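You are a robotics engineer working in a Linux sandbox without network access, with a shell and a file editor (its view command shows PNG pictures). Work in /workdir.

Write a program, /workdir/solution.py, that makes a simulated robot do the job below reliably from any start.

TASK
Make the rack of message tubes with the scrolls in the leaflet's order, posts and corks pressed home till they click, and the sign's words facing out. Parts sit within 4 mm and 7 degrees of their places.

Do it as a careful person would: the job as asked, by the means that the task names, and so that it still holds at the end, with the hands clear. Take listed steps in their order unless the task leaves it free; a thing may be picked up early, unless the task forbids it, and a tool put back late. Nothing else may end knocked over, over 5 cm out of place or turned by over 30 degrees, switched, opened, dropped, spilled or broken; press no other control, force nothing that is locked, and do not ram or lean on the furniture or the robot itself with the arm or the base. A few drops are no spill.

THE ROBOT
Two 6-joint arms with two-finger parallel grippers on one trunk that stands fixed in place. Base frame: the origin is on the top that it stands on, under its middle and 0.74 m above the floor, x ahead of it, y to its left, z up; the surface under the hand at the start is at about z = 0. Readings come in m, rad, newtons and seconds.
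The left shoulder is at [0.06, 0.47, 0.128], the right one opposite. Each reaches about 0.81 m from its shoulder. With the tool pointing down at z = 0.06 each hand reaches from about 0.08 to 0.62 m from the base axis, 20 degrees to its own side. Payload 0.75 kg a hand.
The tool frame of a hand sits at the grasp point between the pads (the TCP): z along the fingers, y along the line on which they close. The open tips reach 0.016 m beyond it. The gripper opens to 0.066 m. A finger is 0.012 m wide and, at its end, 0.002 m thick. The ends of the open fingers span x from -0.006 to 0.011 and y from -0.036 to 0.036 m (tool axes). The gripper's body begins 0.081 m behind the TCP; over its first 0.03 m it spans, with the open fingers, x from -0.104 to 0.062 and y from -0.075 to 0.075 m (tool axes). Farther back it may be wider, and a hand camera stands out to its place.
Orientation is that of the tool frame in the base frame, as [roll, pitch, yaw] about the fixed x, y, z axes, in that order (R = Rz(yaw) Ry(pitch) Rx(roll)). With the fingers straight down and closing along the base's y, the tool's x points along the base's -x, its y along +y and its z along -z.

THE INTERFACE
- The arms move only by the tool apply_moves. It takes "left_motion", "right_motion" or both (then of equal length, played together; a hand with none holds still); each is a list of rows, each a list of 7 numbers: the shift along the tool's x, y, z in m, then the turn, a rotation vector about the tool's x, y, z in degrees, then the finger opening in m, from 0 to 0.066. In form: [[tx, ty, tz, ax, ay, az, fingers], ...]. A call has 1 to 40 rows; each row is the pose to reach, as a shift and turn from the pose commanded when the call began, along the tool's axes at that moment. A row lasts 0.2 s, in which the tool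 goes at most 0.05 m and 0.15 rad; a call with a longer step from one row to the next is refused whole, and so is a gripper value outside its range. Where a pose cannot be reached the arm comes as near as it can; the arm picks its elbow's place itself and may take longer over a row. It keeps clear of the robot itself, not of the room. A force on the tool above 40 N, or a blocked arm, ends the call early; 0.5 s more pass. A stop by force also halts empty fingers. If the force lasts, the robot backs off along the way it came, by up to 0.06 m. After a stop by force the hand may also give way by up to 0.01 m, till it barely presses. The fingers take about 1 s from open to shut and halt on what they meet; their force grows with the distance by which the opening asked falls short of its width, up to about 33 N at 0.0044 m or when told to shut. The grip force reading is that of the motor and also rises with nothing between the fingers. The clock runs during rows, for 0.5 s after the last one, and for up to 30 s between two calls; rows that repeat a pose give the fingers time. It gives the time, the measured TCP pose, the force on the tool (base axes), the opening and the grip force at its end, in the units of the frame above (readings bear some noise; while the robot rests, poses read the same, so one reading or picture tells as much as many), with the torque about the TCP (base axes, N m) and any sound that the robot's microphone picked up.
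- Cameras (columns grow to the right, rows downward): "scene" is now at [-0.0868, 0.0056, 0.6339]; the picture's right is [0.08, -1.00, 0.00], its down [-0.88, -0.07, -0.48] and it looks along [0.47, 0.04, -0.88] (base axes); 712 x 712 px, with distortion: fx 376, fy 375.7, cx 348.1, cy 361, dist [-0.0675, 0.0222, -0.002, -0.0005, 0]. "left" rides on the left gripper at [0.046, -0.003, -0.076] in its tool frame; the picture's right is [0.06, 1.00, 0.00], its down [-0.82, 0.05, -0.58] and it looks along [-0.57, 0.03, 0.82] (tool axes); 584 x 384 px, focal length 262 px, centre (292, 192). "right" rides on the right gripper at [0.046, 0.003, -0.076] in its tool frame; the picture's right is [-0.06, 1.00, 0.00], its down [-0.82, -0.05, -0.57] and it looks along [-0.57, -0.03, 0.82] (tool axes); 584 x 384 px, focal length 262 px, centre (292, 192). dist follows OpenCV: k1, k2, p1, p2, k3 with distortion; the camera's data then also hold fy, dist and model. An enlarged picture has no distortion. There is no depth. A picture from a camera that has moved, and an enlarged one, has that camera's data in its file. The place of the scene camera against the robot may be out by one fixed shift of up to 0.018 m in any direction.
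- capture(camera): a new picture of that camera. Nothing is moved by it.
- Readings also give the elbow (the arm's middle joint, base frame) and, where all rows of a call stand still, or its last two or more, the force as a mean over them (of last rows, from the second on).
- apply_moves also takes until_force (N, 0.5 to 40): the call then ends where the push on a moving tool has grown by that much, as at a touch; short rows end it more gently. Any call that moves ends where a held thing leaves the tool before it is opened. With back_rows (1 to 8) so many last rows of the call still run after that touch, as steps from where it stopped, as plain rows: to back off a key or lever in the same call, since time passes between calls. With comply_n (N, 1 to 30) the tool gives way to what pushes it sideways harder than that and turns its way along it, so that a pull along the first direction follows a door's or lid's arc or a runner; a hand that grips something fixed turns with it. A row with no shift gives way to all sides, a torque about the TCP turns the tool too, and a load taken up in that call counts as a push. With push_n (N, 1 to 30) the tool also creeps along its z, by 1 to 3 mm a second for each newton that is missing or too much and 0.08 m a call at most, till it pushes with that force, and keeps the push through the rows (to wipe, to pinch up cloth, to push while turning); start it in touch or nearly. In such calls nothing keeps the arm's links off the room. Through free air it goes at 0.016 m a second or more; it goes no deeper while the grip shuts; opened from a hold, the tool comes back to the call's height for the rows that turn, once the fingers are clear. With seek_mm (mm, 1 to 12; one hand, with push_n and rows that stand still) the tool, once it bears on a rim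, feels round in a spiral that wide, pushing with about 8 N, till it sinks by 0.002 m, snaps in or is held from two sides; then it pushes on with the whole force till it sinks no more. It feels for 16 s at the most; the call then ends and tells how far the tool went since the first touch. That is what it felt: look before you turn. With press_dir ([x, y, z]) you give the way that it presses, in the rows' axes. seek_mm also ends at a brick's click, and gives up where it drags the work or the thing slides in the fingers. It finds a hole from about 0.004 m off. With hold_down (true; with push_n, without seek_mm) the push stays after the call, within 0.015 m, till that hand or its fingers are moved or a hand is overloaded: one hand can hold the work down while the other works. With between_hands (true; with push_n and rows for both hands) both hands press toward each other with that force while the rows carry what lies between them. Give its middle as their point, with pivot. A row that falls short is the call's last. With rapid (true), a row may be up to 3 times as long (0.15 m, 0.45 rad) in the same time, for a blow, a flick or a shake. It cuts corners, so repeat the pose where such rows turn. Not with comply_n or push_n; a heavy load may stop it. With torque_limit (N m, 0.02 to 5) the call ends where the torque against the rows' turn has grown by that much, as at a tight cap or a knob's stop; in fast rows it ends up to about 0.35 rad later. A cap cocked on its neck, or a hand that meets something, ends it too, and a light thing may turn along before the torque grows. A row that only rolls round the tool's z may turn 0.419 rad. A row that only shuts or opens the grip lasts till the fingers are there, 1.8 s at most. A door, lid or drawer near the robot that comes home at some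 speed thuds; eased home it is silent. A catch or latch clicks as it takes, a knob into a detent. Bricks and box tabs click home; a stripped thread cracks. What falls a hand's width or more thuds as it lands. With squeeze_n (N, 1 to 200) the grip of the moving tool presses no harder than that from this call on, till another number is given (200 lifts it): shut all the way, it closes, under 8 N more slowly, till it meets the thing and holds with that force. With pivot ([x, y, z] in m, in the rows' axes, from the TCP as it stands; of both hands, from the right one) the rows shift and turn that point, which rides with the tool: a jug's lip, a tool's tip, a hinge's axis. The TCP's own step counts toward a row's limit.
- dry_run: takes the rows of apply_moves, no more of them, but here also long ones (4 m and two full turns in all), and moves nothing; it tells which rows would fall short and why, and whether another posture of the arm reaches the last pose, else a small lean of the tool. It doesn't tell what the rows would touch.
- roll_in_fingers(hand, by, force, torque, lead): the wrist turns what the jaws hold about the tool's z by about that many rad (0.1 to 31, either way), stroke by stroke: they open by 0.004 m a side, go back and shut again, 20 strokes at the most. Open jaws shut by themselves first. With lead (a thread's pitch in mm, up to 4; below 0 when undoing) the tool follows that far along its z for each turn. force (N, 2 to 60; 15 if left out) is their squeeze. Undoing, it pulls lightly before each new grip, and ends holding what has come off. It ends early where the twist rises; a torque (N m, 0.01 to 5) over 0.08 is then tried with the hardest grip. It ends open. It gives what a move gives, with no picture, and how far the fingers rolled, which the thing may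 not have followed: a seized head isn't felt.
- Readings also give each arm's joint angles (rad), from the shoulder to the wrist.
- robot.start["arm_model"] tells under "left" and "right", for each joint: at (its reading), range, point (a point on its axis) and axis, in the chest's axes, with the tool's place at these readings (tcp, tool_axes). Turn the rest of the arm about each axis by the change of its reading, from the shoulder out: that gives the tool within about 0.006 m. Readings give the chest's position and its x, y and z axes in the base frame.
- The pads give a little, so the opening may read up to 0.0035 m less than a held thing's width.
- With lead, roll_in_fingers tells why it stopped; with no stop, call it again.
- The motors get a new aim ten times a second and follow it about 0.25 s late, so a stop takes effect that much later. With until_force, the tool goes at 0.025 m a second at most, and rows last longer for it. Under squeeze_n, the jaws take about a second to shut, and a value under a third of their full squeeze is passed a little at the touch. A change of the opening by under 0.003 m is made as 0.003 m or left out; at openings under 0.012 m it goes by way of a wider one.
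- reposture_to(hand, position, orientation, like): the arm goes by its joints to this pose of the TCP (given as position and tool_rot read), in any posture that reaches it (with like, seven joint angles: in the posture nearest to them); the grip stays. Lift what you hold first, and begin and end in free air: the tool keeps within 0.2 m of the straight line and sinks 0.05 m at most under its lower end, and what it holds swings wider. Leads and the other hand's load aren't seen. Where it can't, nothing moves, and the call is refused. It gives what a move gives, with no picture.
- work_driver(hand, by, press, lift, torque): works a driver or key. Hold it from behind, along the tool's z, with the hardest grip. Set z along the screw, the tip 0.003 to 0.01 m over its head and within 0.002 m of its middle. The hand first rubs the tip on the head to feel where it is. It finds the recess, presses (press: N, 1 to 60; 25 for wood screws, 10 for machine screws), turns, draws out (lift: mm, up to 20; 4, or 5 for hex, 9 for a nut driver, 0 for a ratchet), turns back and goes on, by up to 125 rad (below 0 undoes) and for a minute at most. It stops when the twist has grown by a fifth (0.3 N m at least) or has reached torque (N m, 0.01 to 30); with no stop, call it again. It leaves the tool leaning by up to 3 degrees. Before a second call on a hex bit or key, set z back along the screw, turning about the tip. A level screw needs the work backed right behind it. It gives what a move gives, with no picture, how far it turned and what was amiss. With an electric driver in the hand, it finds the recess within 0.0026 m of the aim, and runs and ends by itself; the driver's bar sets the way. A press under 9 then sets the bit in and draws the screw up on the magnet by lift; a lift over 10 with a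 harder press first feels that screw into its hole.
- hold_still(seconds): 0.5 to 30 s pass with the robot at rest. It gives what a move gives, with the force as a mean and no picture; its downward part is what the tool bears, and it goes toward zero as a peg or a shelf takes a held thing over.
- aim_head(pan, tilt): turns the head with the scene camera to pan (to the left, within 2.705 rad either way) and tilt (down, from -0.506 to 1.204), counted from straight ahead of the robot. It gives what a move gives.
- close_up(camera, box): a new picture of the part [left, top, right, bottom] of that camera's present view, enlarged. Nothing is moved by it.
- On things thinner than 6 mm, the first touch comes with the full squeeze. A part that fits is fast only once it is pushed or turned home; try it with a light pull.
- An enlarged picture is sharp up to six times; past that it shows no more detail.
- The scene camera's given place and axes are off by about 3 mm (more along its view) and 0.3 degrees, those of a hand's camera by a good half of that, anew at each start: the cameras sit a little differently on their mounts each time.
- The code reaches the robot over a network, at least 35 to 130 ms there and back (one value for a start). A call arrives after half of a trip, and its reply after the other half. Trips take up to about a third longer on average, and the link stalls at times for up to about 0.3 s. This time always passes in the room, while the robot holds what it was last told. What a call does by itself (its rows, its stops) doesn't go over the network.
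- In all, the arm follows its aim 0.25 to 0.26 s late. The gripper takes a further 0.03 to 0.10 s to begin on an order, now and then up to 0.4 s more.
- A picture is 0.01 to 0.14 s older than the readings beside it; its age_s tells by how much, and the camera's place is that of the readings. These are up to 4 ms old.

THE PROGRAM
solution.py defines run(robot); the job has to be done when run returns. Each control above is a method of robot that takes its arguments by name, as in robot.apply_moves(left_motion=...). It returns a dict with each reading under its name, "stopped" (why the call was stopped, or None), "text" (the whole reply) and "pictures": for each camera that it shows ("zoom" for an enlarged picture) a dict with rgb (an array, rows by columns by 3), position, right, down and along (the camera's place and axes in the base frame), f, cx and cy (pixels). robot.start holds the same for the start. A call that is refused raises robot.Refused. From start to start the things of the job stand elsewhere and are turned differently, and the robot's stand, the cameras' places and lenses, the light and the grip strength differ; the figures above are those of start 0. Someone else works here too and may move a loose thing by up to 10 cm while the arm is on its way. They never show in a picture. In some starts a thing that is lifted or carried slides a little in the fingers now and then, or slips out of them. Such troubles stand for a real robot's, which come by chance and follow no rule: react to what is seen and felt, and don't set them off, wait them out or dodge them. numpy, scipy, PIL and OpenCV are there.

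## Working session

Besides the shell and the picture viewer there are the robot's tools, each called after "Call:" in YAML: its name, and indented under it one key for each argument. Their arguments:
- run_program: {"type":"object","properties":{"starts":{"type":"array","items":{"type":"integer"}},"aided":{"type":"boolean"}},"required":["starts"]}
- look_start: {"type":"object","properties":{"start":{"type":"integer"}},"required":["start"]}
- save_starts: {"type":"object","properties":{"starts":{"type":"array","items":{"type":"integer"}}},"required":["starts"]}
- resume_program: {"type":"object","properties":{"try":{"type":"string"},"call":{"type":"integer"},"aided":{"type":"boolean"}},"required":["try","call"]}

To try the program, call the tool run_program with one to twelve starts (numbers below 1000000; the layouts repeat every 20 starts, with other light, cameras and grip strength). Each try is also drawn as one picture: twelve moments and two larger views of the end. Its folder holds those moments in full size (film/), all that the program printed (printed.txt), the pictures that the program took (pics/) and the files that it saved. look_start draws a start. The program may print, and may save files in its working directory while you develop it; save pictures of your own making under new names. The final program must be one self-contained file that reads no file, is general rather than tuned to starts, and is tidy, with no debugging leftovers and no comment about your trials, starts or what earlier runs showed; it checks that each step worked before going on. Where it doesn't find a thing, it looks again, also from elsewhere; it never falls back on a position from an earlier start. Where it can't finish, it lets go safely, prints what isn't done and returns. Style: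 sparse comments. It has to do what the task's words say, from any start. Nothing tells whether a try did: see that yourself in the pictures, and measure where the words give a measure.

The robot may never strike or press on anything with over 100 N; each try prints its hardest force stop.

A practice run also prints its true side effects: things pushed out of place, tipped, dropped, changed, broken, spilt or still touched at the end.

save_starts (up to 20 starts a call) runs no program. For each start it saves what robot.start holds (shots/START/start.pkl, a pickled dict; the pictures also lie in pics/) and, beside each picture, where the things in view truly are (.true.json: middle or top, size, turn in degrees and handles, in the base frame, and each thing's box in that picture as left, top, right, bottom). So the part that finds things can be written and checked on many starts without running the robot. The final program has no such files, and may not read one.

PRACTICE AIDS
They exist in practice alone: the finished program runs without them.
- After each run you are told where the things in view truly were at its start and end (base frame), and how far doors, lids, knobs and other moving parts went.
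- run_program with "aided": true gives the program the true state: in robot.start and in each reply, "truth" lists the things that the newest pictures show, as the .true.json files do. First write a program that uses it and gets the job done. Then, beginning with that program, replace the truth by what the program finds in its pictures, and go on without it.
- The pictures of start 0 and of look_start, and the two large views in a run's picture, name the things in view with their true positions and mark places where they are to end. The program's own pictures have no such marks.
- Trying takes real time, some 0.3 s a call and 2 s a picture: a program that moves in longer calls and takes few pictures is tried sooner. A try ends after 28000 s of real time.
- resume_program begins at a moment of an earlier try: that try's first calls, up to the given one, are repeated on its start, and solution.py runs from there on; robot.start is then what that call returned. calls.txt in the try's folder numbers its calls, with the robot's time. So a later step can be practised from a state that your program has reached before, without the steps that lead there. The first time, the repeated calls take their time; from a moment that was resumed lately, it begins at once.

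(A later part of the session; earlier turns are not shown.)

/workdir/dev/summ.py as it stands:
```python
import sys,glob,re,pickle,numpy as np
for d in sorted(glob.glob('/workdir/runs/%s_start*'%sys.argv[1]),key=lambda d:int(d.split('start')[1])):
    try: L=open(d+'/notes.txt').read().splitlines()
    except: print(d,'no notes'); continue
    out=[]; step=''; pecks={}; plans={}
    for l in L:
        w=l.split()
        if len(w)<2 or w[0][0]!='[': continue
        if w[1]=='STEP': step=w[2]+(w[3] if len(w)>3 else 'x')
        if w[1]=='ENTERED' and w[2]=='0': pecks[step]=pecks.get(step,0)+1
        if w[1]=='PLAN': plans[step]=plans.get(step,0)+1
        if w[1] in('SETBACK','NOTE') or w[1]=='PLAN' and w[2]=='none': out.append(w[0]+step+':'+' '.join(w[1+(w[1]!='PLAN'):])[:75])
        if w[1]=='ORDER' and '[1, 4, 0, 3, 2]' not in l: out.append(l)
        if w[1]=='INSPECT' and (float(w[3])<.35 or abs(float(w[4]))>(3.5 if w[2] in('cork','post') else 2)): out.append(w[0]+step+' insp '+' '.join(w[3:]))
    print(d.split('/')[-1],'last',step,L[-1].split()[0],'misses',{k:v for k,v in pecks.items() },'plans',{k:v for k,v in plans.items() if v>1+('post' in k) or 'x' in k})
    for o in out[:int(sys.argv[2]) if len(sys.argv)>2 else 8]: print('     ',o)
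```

Call:
run_program:
  starts: [109,116,117,118,119,129,149,133]
  aided: true

```text
start 109: the program ran to its end; ended at 1103 s after 771 calls; force stops 0; side effects: none; picture: runs/057_start109/film.png
truly, at the start (base frame, m): rack top plate middle [0.27, 0.015, 0.021], turned -90.0 degrees; message tube middle [0.577, 0.259, 0.012], turned -95.0 degrees; pink message scroll middle [0.437, -0.292, 0.046], turned -90.0 degrees; message tube middle [0.32, 0.429, 0.043], turned -52.0 degrees; yellow message scroll middle [0.437, -0.151, 0.046], turned -90.0 degrees; message tube middle [0.583, 0.329, 0.012], turned 90.0 degrees; green message scroll middle [0.437, -0.339, 0.046], turned -90.0 degrees; message tube middle [0.508, 0.199, 0.053], turned 150.0 degrees; blue message scroll middle [0.437, -0.198, 0.046], turned -90.0 degrees; message tube middle [0.398, 0.204, 0.053], turned 42.0 degrees; purple message scroll middle [0.437, -0.245, 0.046], turned -90.0 degrees; rack sign middle [0.27, -0.225, 0.025], turned -90.0 degrees; rack post middle [0.167, 0.254, 0.009], turned 170.0 degrees; rack post middle [0.257, 0.316, 0.019], turned 58.0 degrees; cork stopper middle [0.363, 0.317, 0.021], turned 38.0 degrees; cork stopper middle [0.325, 0.271, 0.021], turned 105.0 degrees
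truly, at the end (base frame, m): rack top plate middle [0.389, 0.016, 0.069], turned -90.0 degrees; message tube middle [0.389, 0.095, 0.063], turned 78.0 degrees; pink message scroll middle [0.389, 0.095, 0.057], turned 61.0 degrees; message tube middle [0.389, 0.016, 0.063], turned -102.0 degrees; yellow message scroll middle [0.39, 0.057, 0.057], turned -59.0 degrees; message tube middle [0.388, 0.056, 0.063], turned -44.0 degrees; green message scroll middle [0.389, 0.017, 0.057], turned -49.0 degrees; message tube middle [0.389, -0.024, 0.063], turned 120.0 degrees; blue message scroll middle [0.389, -0.025, 0.057], turned -48.0 degrees; message tube middle [0.39, -0.064, 0.063], turned 21.0 degrees; purple message scroll middle [0.389, -0.064, 0.057], turned -81.0 degrees; rack sign middle [0.355, 0.016, 0.035], turned -90.0 degrees; rack post middle [0.388, 0.125, 0.051], turned 5.0 degrees; rack post middle [0.389, -0.095, 0.051], turned 137.0 degrees; cork stopper middle [0.389, 0.095, 0.107], turned 29.0 degrees; cork stopper middle [0.388, 0.056, 0.107], turned 86.0 degrees
setback: the tube can't be gripped as it is needed
setback: the tube can't be gripped as it is needed

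start 116: the program ran to its end; ended at 1096 s after 786 calls; force stops 0; side effects: none; picture: runs/057_start116/film.png
truly, at the start (base frame, m): rack top plate middle [0.27, -0.035, 0.021], turned -90.0 degrees; message tube middle [0.399, 0.246, 0.053], turned -113.0 degrees; pink message scroll middle [0.437, -0.342, 0.046], turned -90.0 degrees; message tube middle [0.338, 0.271, 0.053], turned 38.0 degrees; yellow message scroll middle [0.437, -0.201, 0.046], turned -90.0 degrees; message tube middle [0.398, 0.427, 0.012], turned 163.0 degrees; green message scroll middle [0.437, -0.389, 0.046], turned -90.0 degrees; message tube middle [0.494, 0.092, 0.053], turned -140.0 degrees; blue message scroll middle [0.437, -0.248, 0.046], turned -90.0 degrees; message tube middle [0.437, 0.125, 0.056], turned -90.0 degrees; purple message scroll middle [0.437, -0.295, 0.046], turned -90.0 degrees; rack sign middle [0.27, -0.275, 0.025], turned -90.0 degrees; rack post middle [0.302, 0.136, 0.019], turned -46.0 degrees; rack post middle [0.168, 0.178, 0.009], turned 179.0 degrees; cork stopper middle [0.478, 0.375, 0.011], turned -115.0 degrees; cork stopper middle [0.371, 0.195, 0.021], turned 17.0 degrees
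truly, at the end (base frame, m): rack top plate middle [0.389, -0.035, 0.069], turned -90.0 degrees; message tube middle [0.389, 0.005, 0.063], turned -144.0 degrees; pink message scroll middle [0.391, 0.046, 0.057], turned -39.0 degrees; message tube middle [0.389, -0.035, 0.063], turned 30.0 degrees; yellow message scroll middle [0.391, 0.006, 0.057], turned -71.0 degrees; message tube middle [0.389, 0.045, 0.063], turned 29.0 degrees; green message scroll middle [0.391, -0.035, 0.057], turned -80.0 degrees; message tube middle [0.389, -0.075, 0.063], turned -162.0 degrees; blue message scroll middle [0.39, -0.075, 0.057], turned -72.0 degrees; message tube middle [0.389, -0.115, 0.063], turned -99.0 degrees; purple message scroll middle [0.389, -0.114, 0.057], turned -78.0 degrees; rack sign middle [0.354, -0.034, 0.035], turned -90.0 degrees; rack post middle [0.388, -0.144, 0.051], turned -113.0 degrees; rack post middle [0.388, 0.076, 0.051], turned -85.0 degrees; cork stopper middle [0.389, -0.075, 0.107], turned -65.0 degrees; cork stopper middle [0.389, 0.045, 0.107], turned 10.0 degrees
setback: the cork is not where it was

start 117: the program ran to its end; ended at 985 s after 675 calls; force stops 0; side effects: none; picture: runs/057_start117/film.png
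truly, at the start (base frame, m): rack top plate middle [0.27, 0.015, 0.021], turned -90.0 degrees; message tube middle [0.526, 0.468, 0.012], turned 176.0 degrees; pink message scroll middle [0.437, -0.292, 0.046], turned -90.0 degrees; message tube middle [0.434, 0.469, 0.012], turned 0.0 degrees; yellow message scroll middle [0.437, -0.151, 0.046], turned -90.0 degrees; message tube middle [0.344, 0.413, 0.053], turned -117.0 degrees; green message scroll middle [0.437, -0.339, 0.046], turned -90.0 degrees; message tube middle [0.399, 0.225, 0.053], turned -113.0 degrees; blue message scroll middle [0.437, -0.198, 0.046], turned -90.0 degrees; message tube middle [0.487, 0.146, 0.053], turned -147.0 degrees; purple message scroll middle [0.437, -0.245, 0.046], turned -90.0 degrees; rack sign middle [0.27, -0.225, 0.025], turned -90.0 degrees; rack post middle [0.187, 0.097, 0.013], turned 118.0 degrees; rack post middle [0.212, 0.297, 0.019], turned 161.0 degrees; cork stopper middle [0.385, 0.303, 0.021], turned 21.0 degrees; cork stopper middle [0.52, 0.294, 0.021], turned 70.0 degrees
truly, at the end (base frame, m): rack top plate middle [0.389, 0.015, 0.069], turned -90.0 degrees; message tube middle [0.388, 0.095, 0.063], turned -66.0 degrees; pink message scroll middle [0.389, 0.097, 0.057], turned -44.0 degrees; message tube middle [0.388, 0.056, 0.063], turned -174.0 degrees; yellow message scroll middle [0.389, 0.055, 0.057], turned -60.0 degrees; message tube middle [0.388, 0.015, 0.063], turned -158.0 degrees; green message scroll middle [0.389, 0.015, 0.057], turned -46.0 degrees; message tube middle [0.388, -0.025, 0.063], turned -134.0 degrees; blue message scroll middle [0.389, -0.023, 0.057], turned -57.0 degrees; message tube middle [0.389, -0.065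, 0.063], turned -167.0 degrees; purple message scroll middle [0.389, -0.064, 0.057], turned -81.0 degrees; rack sign middle [0.355, 0.015, 0.035], turned -90.0 degrees; rack post middle [0.388, -0.095, 0.051], turned -164.0 degrees; rack post middle [0.389, 0.125, 0.051], turned 3.0 degrees; cork stopper middle [0.388, 0.056, 0.107], turned -20.0 degrees; cork stopper middle [0.388, 0.095, 0.107], turned 30.0 degrees

start 118: the program ran to its end; ended at 869 s after 640 calls; force stops 0; side effects: none; picture: runs/057_start118/film.png
truly, at the start (base frame, m): rack top plate middle [0.22, 0.015, 0.021], turned -90.0 degrees; message tube middle [0.434, 0.363, 0.053], turned 150.0 degrees; pink message scroll middle [0.387, -0.292, 0.046], turned -90.0 degrees; message tube middle [0.29, 0.307, 0.053], turned 58.0 degrees; yellow message scroll middle [0.387, -0.151, 0.046], turned -90.0 degrees; message tube middle [0.352, 0.27, 0.053], turned 57.0 degrees; green message scroll middle [0.387, -0.339, 0.046], turned -90.0 degrees; message tube middle [0.305, 0.182, 0.053], turned 116.0 degrees; blue message scroll middle [0.387, -0.198, 0.046], turned -90.0 degrees; message tube middle [0.428, 0.216, 0.053], turned 106.0 degrees; purple message scroll middle [0.387, -0.245, 0.046], turned -90.0 degrees; rack sign middle [0.22, -0.225, 0.025], turned -90.0 degrees; rack post middle [0.146, 0.307, 0.016], turned 143.0 degrees; rack post middle [0.167, 0.052, 0.019], turned -165.0 degrees; cork stopper middle [0.379, 0.425, 0.011], turned 48.0 degrees; cork stopper middle [0.269, 0.251, 0.021], turned -124.0 degrees
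truly, at the end (base frame, m): rack top plate middle [0.338, 0.015, 0.069], turned -90.0 degrees; message tube middle [0.337, 0.094, 0.063], turned 110.0 degrees; pink message scroll middle [0.338, 0.096, 0.057], turned -60.0 degrees; message tube middle [0.338, 0.015, 0.063], turned 39.0 degrees; yellow message scroll middle [0.338, 0.055, 0.057], turned -60.0 degrees; message tube middle [0.337, 0.055, 0.063], turned 16.0 degrees; green message scroll middle [0.338, 0.016, 0.057], turned -48.0 degrees; message tube middle [0.338, -0.066, 0.063], turned 107.0 degrees; blue message scroll middle [0.339, -0.025, 0.057], turned -91.0 degrees; message tube middle [0.338, -0.025, 0.063], turned 77.0 degrees; purple message scroll middle [0.339, -0.066, 0.057], turned -92.0 degrees; rack sign middle [0.304, 0.015, 0.035], turned -90.0 degrees; rack post middle [0.337, 0.125, 0.051], turned -8.0 degrees; rack post middle [0.338, -0.095, 0.051], turned 134.0 degrees; cork stopper middle [0.337, 0.055, 0.107], turned 69.0 degrees; cork stopper middle [0.337, 0.094, 0.107], turned -123.0 degrees

start 119: the program ran to its end; ended at 861 s after 637 calls; force stops 0; side effects: none; picture: runs/057_start119/film.png
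truly, at the start (base frame, m): rack top plate middle [0.27, 0.015, 0.021], turned -90.0 degrees; message tube middle [0.321, 0.412, 0.053], turned 175.0 degrees; pink message scroll middle [0.437, -0.292, 0.046], turned -90.0 degrees; message tube middle [0.364, 0.253, 0.053], turned 73.0 degrees; yellow message scroll middle [0.437, -0.151, 0.046], turned -90.0 degrees; message tube middle [0.394, 0.316, 0.053], turned 6.0 degrees; green message scroll middle [0.437, -0.339, 0.046], turned -90.0 degrees; message tube middle [0.476, 0.081, 0.053], turned 39.0 degrees; blue message scroll middle [0.437, -0.198, 0.046], turned -90.0 degrees; message tube middle [0.472, 0.128, 0.053], turned 169.0 degrees; purple message scroll middle [0.437, -0.245, 0.046], turned -90.0 degrees; rack sign middle [0.27, -0.225, 0.025], turned -90.0 degrees; rack post middle [0.262, 0.254, 0.019], turned -156.0 degrees; rack post middle [0.227, 0.25, 0.019], turned 0.0 degrees; cork stopper middle [0.521, 0.365, 0.021], turned 136.0 degrees; cork stopper middle [0.502, 0.286, 0.021], turned 18.0 degrees
truly, at the end (base frame, m): rack top plate middle [0.39, 0.015, 0.069], turned -89.0 degrees; message tube middle [0.388, 0.094, 0.063], turned 125.0 degrees; pink message scroll middle [0.389, 0.094, 0.057], turned 61.0 degrees; message tube middle [0.389, 0.015, 0.063], turned 44.0 degrees; yellow message scroll middle [0.389, 0.055, 0.057], turned -58.0 degrees; message tube middle [0.388, 0.056, 0.063], turned -22.0 degrees; green message scroll middle [0.39, 0.016, 0.057], turned -46.0 degrees; message tube middle [0.389, -0.025, 0.063], turned 28.0 degrees; blue message scroll middle [0.39, -0.026, 0.057], turned -45.0 degrees; message tube middle [0.39, -0.065, 0.063], turned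 150.0 degrees; purple message scroll middle [0.391, -0.065, 0.057], turned -94.0 degrees; rack sign middle [0.355, 0.015, 0.035], turned -89.0 degrees; rack post middle [0.388, 0.125, 0.051], turned -57.0 degrees; rack post middle [0.39, -0.095, 0.051], turned 97.0 degrees; cork stopper middle [0.388, 0.094, 0.107], turned 120.0 degrees; cork stopper middle [0.388, 0.056, 0.107], turned -21.0 degrees

start 129: the program ran to its end; ended at 1029 s after 727 calls; force stops 0; side effects: none; picture: runs/057_start129/film.png
truly, at the start (base frame, m): rack top plate middle [0.27, 0.015, 0.021], turned -90.0 degrees; message tube middle [0.577, 0.259, 0.012], turned -95.0 degrees; pink message scroll middle [0.437, -0.292, 0.046], turned -90.0 degrees; message tube middle [0.32, 0.429, 0.043], turned -52.0 degrees; yellow message scroll middle [0.437, -0.151, 0.046], turned -90.0 degrees; message tube middle [0.583, 0.329, 0.012], turned 90.0 degrees; green message scroll middle [0.437, -0.339, 0.046], turned -90.0 degrees; message tube middle [0.508, 0.199, 0.053], turned 150.0 degrees; blue message scroll middle [0.437, -0.198, 0.046], turned -90.0 degrees; message tube middle [0.398, 0.204, 0.053], turned 42.0 degrees; purple message scroll middle [0.437, -0.245, 0.046], turned -90.0 degrees; rack sign middle [0.27, -0.225, 0.025], turned -90.0 degrees; rack post middle [0.167, 0.254, 0.009], turned 170.0 degrees; rack post middle [0.257, 0.316, 0.019], turned 58.0 degrees; cork stopper middle [0.363, 0.317, 0.021], turned 38.0 degrees; cork stopper middle [0.325, 0.271, 0.021], turned 105.0 degrees
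truly, at the end (base frame, m): rack top plate middle [0.388, 0.015, 0.069], turned -90.0 degrees; message tube middle [0.388, 0.095, 0.063], turned 139.0 degrees; pink message scroll middle [0.388, 0.094, 0.057], turned -58.0 degrees; message tube middle [0.387, 0.015, 0.063], turned -101.0 degrees; yellow message scroll middle [0.386, 0.055, 0.057], turned -60.0 degrees; message tube middle [0.387, 0.055, 0.063], turned -42.0 degrees; green message scroll middle [0.387, 0.014, 0.057], turned -45.0 degrees; message tube middle [0.387, -0.026, 0.063], turned 120.0 degrees; blue message scroll middle [0.387, -0.026, 0.057], turned -48.0 degrees; message tube middle [0.387, -0.065, 0.063], turned 23.0 degrees; purple message scroll middle [0.387, -0.065, 0.057], turned -81.0 degrees; rack sign middle [0.353, 0.014, 0.035], turned -90.0 degrees; rack post middle [0.387, 0.124, 0.051], turned -109.0 degrees; rack post middle [0.387, -0.096, 0.051], turned 133.0 degrees; cork stopper middle [0.388, 0.095, 0.107], turned 29.0 degrees; cork stopper middle [0.387, 0.055, 0.107], turned 85.0 degrees
setback: the post is not where it was

start 149: the program ran to its end; ended at 1049 s after 761 calls; force stops 0; side effects: none; picture: runs/057_start149/film.png
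truly, at the start (base frame, m): rack top plate middle [0.27, 0.015, 0.021], turned -90.0 degrees; message tube middle [0.577, 0.259, 0.012], turned -95.0 degrees; pink message scroll middle [0.437, -0.292, 0.046], turned -90.0 degrees; message tube middle [0.32, 0.429, 0.043], turned -52.0 degrees; yellow message scroll middle [0.437, -0.151, 0.046], turned -90.0 degrees; message tube middle [0.583, 0.329, 0.012], turned 90.0 degrees; green message scroll middle [0.437, -0.339, 0.046], turned -90.0 degrees; message tube middle [0.508, 0.199, 0.053], turned 150.0 degrees; blue message scroll middle [0.437, -0.198, 0.046], turned -90.0 degrees; message tube middle [0.398, 0.204, 0.053], turned 42.0 degrees; purple message scroll middle [0.437, -0.245, 0.046], turned -90.0 degrees; rack sign middle [0.27, -0.225, 0.025], turned -90.0 degrees; rack post middle [0.167, 0.254, 0.009], turned 170.0 degrees; rack post middle [0.258, 0.315, 0.019], turned 58.0 degrees; cork stopper middle [0.363, 0.317, 0.021], turned 38.0 degrees; cork stopper middle [0.325, 0.271, 0.021], turned 105.0 degrees
truly, at the end (base frame, m): rack top plate middle [0.389, 0.014, 0.069], turned -90.0 degrees; message tube middle [0.388, 0.094, 0.063], turned 147.0 degrees; pink message scroll middle [0.39, 0.094, 0.057], turned 61.0 degrees; message tube middle [0.389, 0.015, 0.063], turned -103.0 degrees; yellow message scroll middle [0.389, 0.055, 0.057], turned -58.0 degrees; message tube middle [0.388, 0.055, 0.063], turned -42.0 degrees; green message scroll middle [0.39, 0.013, 0.057], turned -47.0 degrees; message tube middle [0.388, -0.026, 0.063], turned 118.0 degrees; blue message scroll middle [0.388, -0.028, 0.057], turned -48.0 degrees; message tube middle [0.389, -0.066, 0.063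], turned 21.0 degrees; purple message scroll middle [0.389, -0.065, 0.057], turned -81.0 degrees; rack sign middle [0.354, 0.015, 0.035], turned -90.0 degrees; rack post middle [0.388, 0.124, 0.051], turned 7.0 degrees; rack post middle [0.388, -0.096, 0.051], turned 134.0 degrees; cork stopper middle [0.388, 0.094, 0.107], turned 29.0 degrees; cork stopper middle [0.388, 0.055, 0.107], turned 85.0 degrees
setback: the tube can't be gripped as it is needed
setback: the tube can't be gripped as it is needed

start 133: the program ran to its end; ended at 1289 s after 891 calls; force stops 0; side effects: none; picture: runs/057_start133/film.png
truly, at the start (base frame, m): rack top plate middle [0.27, -0.035, 0.021], turned -90.0 degrees; message tube middle [0.512, 0.26, 0.053], turned -117.0 degrees; pink message scroll middle [0.437, -0.342, 0.046], turned -90.0 degrees; message tube middle [0.387, 0.346, 0.053], turned 104.0 degrees; yellow message scroll middle [0.437, -0.201, 0.046], turned -90.0 degrees; message tube middle [0.334, 0.316, 0.053], turned 161.0 degrees; green message scroll middle [0.437, -0.389, 0.046], turned -90.0 degrees; message tube middle [0.498, 0.09, 0.053], turned 21.0 degrees; blue message scroll middle [0.437, -0.248, 0.046], turned -90.0 degrees; message tube middle [0.395, 0.147, 0.053], turned -18.0 degrees; purple message scroll middle [0.437, -0.295, 0.046], turned -90.0 degrees; rack sign middle [0.27, -0.275, 0.025], turned -90.0 degrees; rack post middle [0.31, 0.176, 0.019], turned 72.0 degrees; rack post middle [0.168, -0.063, 0.009], turned 44.0 degrees; cork stopper middle [0.479, 0.36, 0.021], turned 80.0 degrees; cork stopper middle [0.508, 0.211, 0.021], turned 152.0 degrees
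truly, at the end (base frame, m): rack top plate middle [0.389, -0.034, 0.069], turned -90.0 degrees; message tube middle [0.388, -0.074, 0.063], turned -172.0 degrees; pink message scroll middle [0.388, 0.045, 0.057], turned -35.0 degrees; message tube middle [0.388, 0.045, 0.063], turned 64.0 degrees; yellow message scroll middle [0.387, 0.005, 0.057], turned -91.0 degrees; message tube middle [0.389, 0.005, 0.063], turned 131.0 degrees; green message scroll middle [0.388, -0.033, 0.057], turned -44.0 degrees; message tube middle [0.39, -0.115, 0.063], turned 14.0 degrees; blue message scroll middle [0.385, -0.075, 0.057], turned -94.0 degrees; message tube middle [0.389, -0.035, 0.063], turned -35.0 degrees; purple message scroll middle [0.387, -0.115, 0.057], turned -79.0 degrees; rack sign middle [0.354, -0.035, 0.035], turned -90.0 degrees; rack post middle [0.387, 0.075, 0.051], turned -115.0 degrees; rack post middle [0.389, -0.145, 0.051], turned -144.0 degrees; cork stopper middle [0.388, -0.074, 0.107], turned 0.0 degrees; cork stopper middle [0.388, 0.045, 0.107], turned 122.0 degrees
setback: the cork is not where it was
setback: the cork has left its place
setback: no cork is to be seen
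setback: the cork is not where it was
setback: the cork is not where it was
```

```bash
cd /workdir && python3 dev/fin.py 057; python3 dev/summ.py 057 | head -60; cat dev/fin.py
```

```text
57_start109 plate [[0.389, 0.016, 0.069]] [-90.0] sign [([0.355, 0.016, 0.035], 0)] tilt 0 {'post': [51], 'tube': [63], 'scroll': [57], 'cork': [107]}
57_start116 plate [[0.389, -0.035, 0.069]] [-90.0] sign [([0.354, -0.034, 0.035], 0)] tilt 0 {'post': [51], 'tube': [63], 'scroll': [57], 'cork': [107]}
57_start117 plate [[0.389, 0.015, 0.069]] [-90.0] sign [([0.355, 0.015, 0.035], 0)] tilt 0 {'post': [51], 'tube': [63], 'scroll': [57], 'cork': [107]}
57_start118 plate [[0.338, 0.015, 0.069]] [-90.0] sign [([0.304, 0.015, 0.035], 0)] tilt 0 {'post': [51], 'tube': [63], 'scroll': [57], 'cork': [107]}
57_start119 plate [[0.39, 0.015, 0.069]] [-89.0] sign [([0.355, 0.015, 0.035], 0)] tilt 0 {'post': [51], 'tube': [63], 'scroll': [57], 'cork': [107]}
57_start129 plate [[0.388, 0.015, 0.069]] [-90.0] sign [([0.353, 0.014, 0.035], 0)] tilt 0 {'post': [51], 'tube': [63], 'scroll': [57], 'cork': [107]}
57_start133 plate [[0.389, -0.034, 0.069]] [-90.0] sign [([0.354, -0.035, 0.035], 0)] tilt 0 {'post': [51], 'tube': [63], 'scroll': [57], 'cork': [107]}
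57_start149 plate [[0.389, 0.014, 0.069]] [-90.0] sign [([0.354, 0.015, 0.035], 0)] tilt 0 {'post': [51], 'tube': [63], 'scroll': [57], 'cork': [107]}
057_start109 last 20sign [768] misses {'20sign': 3} plans {'3x': 1, '8tube': 2, '9tube': 10}
      [125]3x:PLAN none tube
      [275]9tube:PLAN none tube
      [275]9tube:PLAN none tube
      [275]9tube:PLAN none tube
      [275]9tube:PLAN none tube
      [275]9tube:the tube can't be gripped as it is needed
      [313]9tube:PLAN none tube
      [313]9tube:PLAN none tube
057_start116 last 20sign [783] misses {'17cork': 2, '20sign': 2} plans {'2post': 3, '9tube': 2, '19cork': 3}
      [648]19cork:the cork is not where it was
057_start117 last 20sign [672] misses {'2post': 1} plans {'2post': 3}
057_start118 last 20sign [640] misses {} plans {}
      [634]20sign insp 0 31.9
057_start119 last 20sign [634] misses {} plans {}
057_start129 last 20sign [727] misses {} plans {'1post': 3, '8tube': 2, '9tube': 2}
      [45]1post:the post is not where it was
      [721]20sign insp 0 31.3
057_start133 last 20sign [888] misses {} plans {'17cork': 2, '18cork': 2, '19cork': 3}
      [506]17cork insp 1 -4.25
      [509]17cork:the cork is not where it was
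      [549]17cork insp 0 -2.91
      [554]17cork insp 0 -2.68
      [554]17cork:the cork has left its place
      [678]19cork:no cork is to be seen
      [720]19cork:the cork is not where it was
      [762]19cork:the cork is not where it was
057_start149 last 20sign [761] misses {'20sign': 1} plans {'3x': 1, '8tube': 2, '9tube': 10}
      [126]3x:PLAN none tube
      [271]9tube:PLAN none tube
      [271]9tube:PLAN none tube
      [271]9tube:PLAN none tube
      [271]9tube:PLAN none tube
      [271]9tube:the tube can't be gripped as it is needed
      [309]9tube:PLAN none tube
      [309]9tube:PLAN none tube
import pickle,glob,sys,re
for d in sorted(glob.glob('/workdir/runs/%s_start*'%sys.argv[1])):
    L=pickle.load(open(d+'/log.pkl','rb'))
    t=[e[2]['truth'] for e in L if e[2].get('truth')]
    if not t: print(d[-11:],'no truth'); continue
    t0,t=t[0],t[-1]
    g=lambda k,f:[f(x) for x in t if k in x['name']]
    p=g('plate',lambda x:x['centre'])
    print(d[-11:],'plate',p,g('plate',lambda x:x['yaw']),'sign',g('sign',lambda x:(x['centre'],x['tilt'])),'tilt',max([0]+[x['tilt'] for x in t if 'sign' not in x['name']]),
      {k:sorted(set(g(k,lambda x:round(x['centre'][2]*1e3)))) for k in('post','tube','scroll','cork')})
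```

```bash
cd /workdir && grep -n -E "STEP|SETBACK|PLAN|RECOVER|ENDS|LETGO" runs/057_start109/notes.txt | sed -n 1,70p
```

```text
8:[9] STEP 0
16:[40] ENDS tube up 1.0 0.1 0.134 
19:[40] ENDS tube up 1.0 0.1 0.14 
22:[40] ENDS tube up 1.0 0.1 0.133 
25:[40] ENDS tube up -0.0 0 0.0319 
28:[40] ENDS tube up 0.1 0 0.0161 
31:[40] ENDS post up -0.0 0 0.1 
34:[40] ENDS post up -0.0 0 0.108 
37:[40] ENDS cork up 1.0 0.1 0.636 
40:[40] ENDS cork up 1.0 0.1 0.639 
43:[40] ENDS cork up 1.0 0.1 0.628 
46:[40] ENDS cork up 1.0 0.1 0.67 
49:[40] ENDS cork up 1.0 0.1 0.627 
51:[40] STEP 1 post 0.11
52:[40] PLAN post cost 4.98 left from [-198.2  238.9    9. ] up -0.0 pitch -45 (array([  0., 370.,  10.]), 1) cpu 1.3
55:[45] ENDS post up -0.0 0.108 0.179 
62:[54] ENDS post up 1.0 0.179 0.195 
64:[56] LETGO post [ 0.   0.  -0.2]
66:[59] PLAN post cost 0.451 left from [ -0.9 370.3  35. ] up 1.0 pitch 0 goal cpu 0.2
74:[72] ENDS post up 1.0 0.195 0.145 
85:[80] LETGO post [-0.9  0.7 -3.3]
87:[83] STEP 2 post -0.11
88:[83] PLAN post cost 8.32 left from [-107.2  300.5   18.8] up -0.0 pitch -90 (array([-25., 180.,  19.]), 0) cpu 1.4
91:[87] ENDS post up -0.0 0.1 0.213 
98:[96] ENDS post up -0.0 0.213 0.191 
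100:[98] LETGO post [0.  0.  0.3]
102:[101] PLAN post cost 5.8 left from [-50.7 180.3  19. ] up 0.0 pitch 42 goal cpu 1.1
105:[105] ENDS post up -0.0 0.191 0.284 
112:[114] ENDS post up 1.0 0.284 0.167 
123:[122] LETGO post [-0.4  0.8 -1.5]
125:[125] STEP 3
126:[125] PLAN none tube
127:[125] STEP 4 plate 0
128:[125] PLAN plate cost 0.607 left from [-95.    0.1  21.2] up 1.0 pitch 12 goal cpu 0.0
141:[142] LETGO plate [ 0.2 -0.1  1.6]
146:[147] STEP 5 tube -0.08
147:[147] PLAN tube cost 1.55 left from [ 33.2 188.8  52.8] up 1.0 pitch 32 goal cpu 0.4
150:[151] ENDS tube up 1.0 0.134 0.345 
157:[160] ENDS tube up 1.0 0.345 0.154 
170:[172] LETGO tube [0.5 0.1 0.5]
175:[177] STEP 6 tube -0.04
176:[177] PLAN tube cost 1.07 left from [142.6 183.8  52.9] up 1.0 pitch 32 goal cpu 0.2
179:[181] ENDS tube up 1.0 0.14 0.182 
186:[190] ENDS tube up 1.0 0.182 0.172 
199:[198] LETGO tube [ 0.1 -0.1  0. ]
204:[203] STEP 7 tube 0
205:[203] PLAN tube cost 0.686 left from [-44.7 414.2  42.3] up 1.0 pitch 22 goal cpu 0.2
208:[207] ENDS tube up 1.0 0.133 0.215 
215:[216] ENDS tube up 1.0 0.215 0.192 
228:[224] LETGO tube [ 0.2 -0.5  0.4]
233:[229] STEP 8 tube 0.04
234:[229] PLAN tube cost 6.91 left from [218.9 314.7  12.1] up -0.0 pitch 120 (array([-81.2, 303.2,  22.7]), 0) cpu 1.4
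237:[233] ENDS tube up -0.0 0.0319 0.0649 
247:[245] LETGO tube [ 0.   0.  -0.7]
249:[248] PLAN tube cost 2.77 left from [-59.2 340.9  22.8] up 0.0 pitch 42 goal cpu 1.1
252:[252] ENDS tube up -0.0 0.0649 0.124 
259:[261] ENDS tube up 1.0 0.124 0.155 
272:[270] LETGO tube [-0.5 -0.3  0.4]
277:[275] STEP 9 tube 0.08
278:[275] PLAN none tube
279:[275] PLAN none tube
280:[275] PLAN none tube
281:[275] PLAN none tube
282:[275] SETBACK the tube can't be gripped as it is needed
283:[275] RECOVER
295:[313] PLAN none tube
296:[313] PLAN none tube
297:[313] PLAN none tube
298:[313] PLAN none tube
299:[313] SETBACK the tube can't be gripped as it is needed
```

```bash
cd /workdir && sed -n 277,345p runs/057_start109/notes.txt; sed -n 8,50p runs/057_start109/notes.txt | tail -32; grep -n -E "STEP 9" -A45 runs/057_start129/notes.txt | grep -v peck | head -60
```

```text
[275] STEP 9 tube 0.08
[275] PLAN none tube
[275] PLAN none tube
[275] PLAN none tube
[275] PLAN none tube
[275] SETBACK the tube can't be gripped as it is needed
[275] RECOVER
[313]   fit base r5 [-0.2 -0.   0.3  0.9  2.5  1.7] 0.751 
[313]   fit tube block r5 [ 0.3  0.1 -0.3 -0.6 -4.2 -0.3] 0.883 
[313]   fit scroll block r5 [ 0.2 -0.1 -0.3  0.4 -3.   0. ] 0.802 
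[313]   fit sign r5 [-0.2 -0.   0.1 -0.2  0.9 -1.4] 0.801 
[313]   fit tube r5 [-0.1  0.5 -0.4  1.2 16.5  6.6] 0.366 
[313]   fit cork r5 [-0.  -0.1 -0.2 -0.3 -0.8 -0. ] 0.832 
[313]   fit cork r5 [ 0.3  0.3  0.2 -0.5 -0.2 -0. ] 0.757 
[313]   fit cork r5 [ 0.2  0.3 -0.4  0.9 -1.  -0. ] 0.789 
[313]   fit cork r5 [ 0.2  0.1 -0.3  0.4 -0.7 -0. ] 0.791 
[313]   fit cork r5 [-0.  -0.1 -0.1 -0.1 -1.2  0. ] 0.841 
[313] SURVEY t[212 243  10]:0.78 c[ -47 -183   20]:1.33 c[ 93 -74  20]:1.32 c[ -2 302  20]:1.32 c[-40 256  20]:1.29 c[   4 -265   21]:1.26
[313] PLAN none tube
[313] PLAN none tube
[313] PLAN none tube
[313] PLAN none tube
[313] SETBACK the tube can't be gripped as it is needed
[313] RECOVER
[342]   fit base r5 [ 0.1  0.1  0.1 -4.3 -2.  -2.7] 0.716 
[342]   fit tube block r5 [-0.3 -0.1  0.4  0.4 -0.4  0.3] 0.827 
[342]   fit scroll block r5 [-0.   0.1  0.1  0.2  0.3 -0.1] 0.869 
[342]   fit sign r5 [ 0.1 -0.1 -0.2  1.4 -0.4  4.4] 0.82 
[342]   fit tube r5 [-4.8 -1.8  4.7  2.4 22.  -4.3] 0.408 
[342]   fit cork r5 [-0.1  0.1  0.1 -0.2 -0.8 -0. ] 0.893 
[342]   fit cork r5 [ 0.1  0.1  0.1 -0.3 -0.  -0. ] 0.712 
[342]   fit cork r5 [ 0.1  0.1 -0.1  0.8 -1.  -0. ] 0.808 
[342]   fit cork r5 [-0.1 -0.2  0.1  0.3 -0.6 -0. ] 0.837 
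[342]   fit cork r5 [-0.2  0.1  0.1 -0.4 -0.9 -0. ] 0.84 
[342] SURVEY t[207 242  15]:0.78 c[ -47 -183   20]:1.33 c[ 93 -74  20]:1.32 c[ -2 302  20]:1.32 c[-40 256  20]:1.29 c[   4 -265   21]:1.26
[342] PLAN tube cost 7.53 left from [207.3 241.6  15.2] up 0.0 pitch 120 (array([-81.2, 303.2,  22.7]), 0) cpu 1.5
[347]   fit tube r7 [ 5.8  2.5 -3.3  2.2 28.4 21.8] 0.386 unlocated
[347]   fit tube r7 [ 8.4  2.2 -4.1  0.4 11.3 21.3] 0.357 unlocated
[347] ENDS tube up 0.0 0.0161 0.0456 
[350]   sink 1 [-0.4  0.8  0.3  2.5 -0.6  2.5] push 1.1 snap
[351]   grip 0 24.8
[356]   fit tube r4 [-0.6  0.3  0.3 -9.   5.2 -0.3] 0.305 
[356]   fit tube r12 [-0.2 -0.2  0.1 -4.7  2.7  2.7] 0.313 
[356]   fit tube r12 [ -2.4  -1.3   1.1  49.8 -40.8  24.7] 0.237 
[356]   fit tube r12 [  1.   -0.8  12.8 132.3 -73.4   7.6] 0.186 
[356]   fit tube r12 [ -2.1  -0.2  -4.7 -24.  -11.5  21.7] 0.214 
[356]   fit tube r12 [  0.7  -0.   -0.5  51.1 -30.4  -0.5] 0.348 
[358]   sink 1 [-1.4  1.   3.  11.2  4.1 -4.4] push 2.6 snap
[358] LETGO tube [ 0.  0. -1.]
[360]   grip 35 34.7
[361] PLAN tube cost 3.21 left from [-61.4 341.   22.8] up 0.0 pitch 42 goal cpu 1.1
[365]   fit tube r7 [  1.4  -1.3  -0.3   0.1  -0.  -20.8] 0.568 
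[365]   fit tube r7 [  2.4   0.4  -0.3  -0.6   0.3 -20.6] 0.511 
[365] ENDS tube up 0.0 0.0456 0.103 
[368]   sink 1 [-0.8 -1.  -1.5 -3.3  8.5 -0.4] push -5.2 snap
[369]   grip 0 24.8
[374]   fit tube r4 [-0.3 -0.4 -0.2  0.3  8.9 -0.1] 0.59 
[374]   fit tube r12 [-0.  -0.   0.   0.2  1.1 -0. ] 0.59 
[374]   fit tube r12 [-0.  -0.   0.   0.2  1.1 -0. ] 0.59 
[374]   fit tube r12 [-0.2 -0.   3.1 -5.4 14.9 -0.1] 0.487 
[374] ENDS tube up 1.0 0.103 0.202 
[374]   fit base r5 [ 0.4 -0.  -0.  -1.4  2.1  2.1] 0.686 
[374] ENTER tube left tilt 42
[375]   peck [ 0.9 -0.1 -0.1 -4.2 -1.   4.3] push 0.6
[376]   peck [ 0.1 -0.7 -0.1 -6.9 -1.4 -3.3] push 0.0
[377]   peck [ 0.5 -0.4 -0.2 -4.6  2.7  4.6] push -0.4
[378]   sink 1 [-0.1  0.4  0.  -2.8  5.9  0.9] push -0.5 snap
[378] ENTERED 1
[379] ENTER tube left tilt 42
[40] ENDS tube up 1.0 0.1 0.14 
[40]   fit tube r4 [-0.   0.   0.   0.7 -1.1  0. ] 0.394 
[40]   fit tube r4 [ 0.1  0.3  1.3 -0.2 -1.3 -0. ] 0.362 
[40] ENDS tube up 1.0 0.1 0.133 
[40]   fit tube r4 [ 0.8  1.5 -0.   0.1 -1.2 17.7] 0.418 
[40]   fit tube r4 [ 3.6  0.7  0.4  0.  -1.7 11.5] 0.386 
[40] ENDS tube up -0.0 0 0.0319 
[40]   fit tube r4 [-0.   0.   0.3 -0.7 -5.4  1.8] 0.446 
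[40]   fit tube r4 [ 6.3  0.2 -3.6 -0.2 -0.2  2.6] 0.43 
[40] ENDS tube up 0.1 0 0.0161 
[40]   fit post r4 [ 0.   0.  -0.1  0.1  0.1  0.3] 0.79 
[40]   fit post r4 [ 0.  -0.   0.   0.4  0.6  1.3] 0.69 
[40] ENDS post up -0.0 0 0.1 
[40]   fit post r4 [ 0.   0.1 -0.   0.5 -0.1  1.1] 0.819 
[40]   fit post r4 [ 0.   0.1 -0.   0.6 -0.1  3. ] 0.711 
[40] ENDS post up -0.0 0 0.108 
[40]   fit cork r4 [ 0.  -0.   0.  -0.2 -1.3  0. ] 0.834 
[40]   fit cork r4 [ 4.9 -2.1  0.   0.2  0.3  0. ] 0.298 
[40] ENDS cork up 1.0 0.1 0.636 
[40]   fit cork r4 [ 0.   0.  -0.1 -0.  -0.9  0. ] 0.825 
[40]   fit cork r4 [2.9 3.8 0.3 0.1 0.2 0. ] 0.286 
[40] ENDS cork up 1.0 0.1 0.639 
[40]   fit cork r4 [-0.  0.  0.  1. -1.  0.] 0.813 
[40]   fit cork r4 [1.  3.4 0.4 0.  0.2 0. ] 0.285 
[40] ENDS cork up 1.0 0.1 0.628 
[40]   fit cork r4 [-0.   0.   0.   0.8 -0.6  0. ] 0.793 
[40]   fit cork r4 [-1.7  0.5  0.4  0.1  0.   0. ] 0.223 
[40] ENDS cork up 1.0 0.1 0.67 
[40]   fit cork r4 [-0.   0.   0.1 -0.3 -1.   0. ] 0.756 
[40]   fit cork r4 [ 1.4 -1.1  0.2  0.1 -0.   0. ] 0.229 
[40] ENDS cork up 1.0 0.1 0.627 
[40] SURVEY t[ 33 189  53]:0.97 t[143 184  53]:0.85 t[-45 414  42]:0.84 t[219 315  12]:0.83 t[212 243  11]:0.78 p[-107  300   19]:1.26 p[-198  239    9]:1.21 c[ -47 -183   20]:1.33 c[ 93 -74  20]:1.32 c[ -2 302  20]:1.32 c[-40 256  21]:1.29 c[   4 -265   21]:1.26
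300:[312] STEP 9 tube 0.08
301-[312] PLAN tube cost 8.01 left from [213.3 243.5  11. ] up 0.0 pitch 120 (array([-81.2, 303.2,  22.7]), 0) cpu 1.4
302-[316]   fit tube r7 [-0.8  0.5  1.4  0.2  2.9 -1.3] 0.597 unlocated
303-[316]   fit tube r7 [ 1.4  0.3  1.3  0.   0.5 -1.4] 0.538 unlocated
304-[316] ENDS tube up 0.0 0.0198 0.0787 
305-[318]   sink 0 [-0.  -0.1 -0.6 -0.8 -4.   0.8] push -2.0 snap
306-[319]   grip 0 24.8
307-[324]   fit tube r4 [  0.2   0.6  -0.   -8.4   5.  -14.1] 0.616 
308-[324]   fit tube r12 [ 0.   0.1 -0.  -0.1  0.1 -1. ] 0.621 
309-[326]   sink 1 [ 0.2 -0.2  3.9  6.8  1.5 -3.1] push 2.7 snap
310-[326] LETGO tube [ 0.   0.  -0.1]
311-[328]   grip 35 35.4
312-[329] PLAN tube cost 2.87 left from [-59.8 339.8  22.8] up 0.0 pitch 42 goal cpu 1.2
313-[333]   fit tube r7 [ 0.   0.2 -0.6  1.  -0.6 -4.5] 0.592 
314-[333]   fit tube r7 [ 1.   1.8 -0.7  0.1 -0.1 -5.4] 0.518 
315-[333] ENDS tube up 0.0 0.0787 0.153 
316-[336]   sink 1 [-0.8 -0.8 -0.5 -2.8 -1.6 -1.2] push -0.1 snap
317-[337]   grip 0 24.8
318-[342]   fit tube r4 [ 0.4 -0.1 -0.6 -3.5  5.2  0. ] 0.588 
319-[342]   fit tube r12 [ 0.  -0.  -0.   0.1  0.5 -0. ] 0.587 
320-[342]   fit tube r12 [ 0.  -0.  -0.   0.1  0.5 -0. ] 0.587 
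321-[342]   fit tube r12 [ 0.  -0.   2.   0.4 -0.3 -0. ] 0.55 
322-[342] ENDS tube up 1.0 0.153 0.137 
323-[342]   fit base r5 [ 0.1  0.1  0.  -0.3 -2.3 -0.2] 0.647 
324-[342] ENTER tube left tilt 42
328-[346]   sink 1 [ 0.   0.6  0.3 -0.7  3.7  3.4] push 1.1 snap
329-[346] ENTERED 1
330-[347] ENTER tube left tilt 42
332-[349]   sink 1 [ 0.2  0.1 -0.8 -0.6  0.8 -1.7] push 0.1 snap
333-[349] ENTERED 1
334-[350]   sink 1 [ 0.5  0.1  5.9 -3.2 -0.1  6.8] push 4.4 snap
335-[350] LETGO tube [ 0.7 -0.   0.1]
336-[352]   grip 35 34.7
337-[355]   fit base r5 [-0.1 -0.1 -0.1 -1.   2.3  0.1] 0.68 
338-[355]   fit tube r8 [ 0.7  0.5  0.1 -0.1  1.2 -0. ] 0.601 
339-[355] INSPECT tube 1 0.0851
340-[355] STEP 10 scroll 0.08
341-[355] PLAN scroll cost 2.15 right from [  71.4 -306.9   46.8] up 1.0 pitch 42 goal cpu 0.2
342-[359]   fit scroll r7 [-0.5  0.9 -0.5  0.3  2.6 -0. ] 0.807 
343-[362]   sink 1 [-0.3  0.2 -0.5  3.6 -0.9  5.9] push 0.7 snap
344-[363]   grip 0 11.9
345-[368]   fit scroll r4 [ 0.5  0.3 -0.7  5.1 -4.3 -0. ] 0.804 
```

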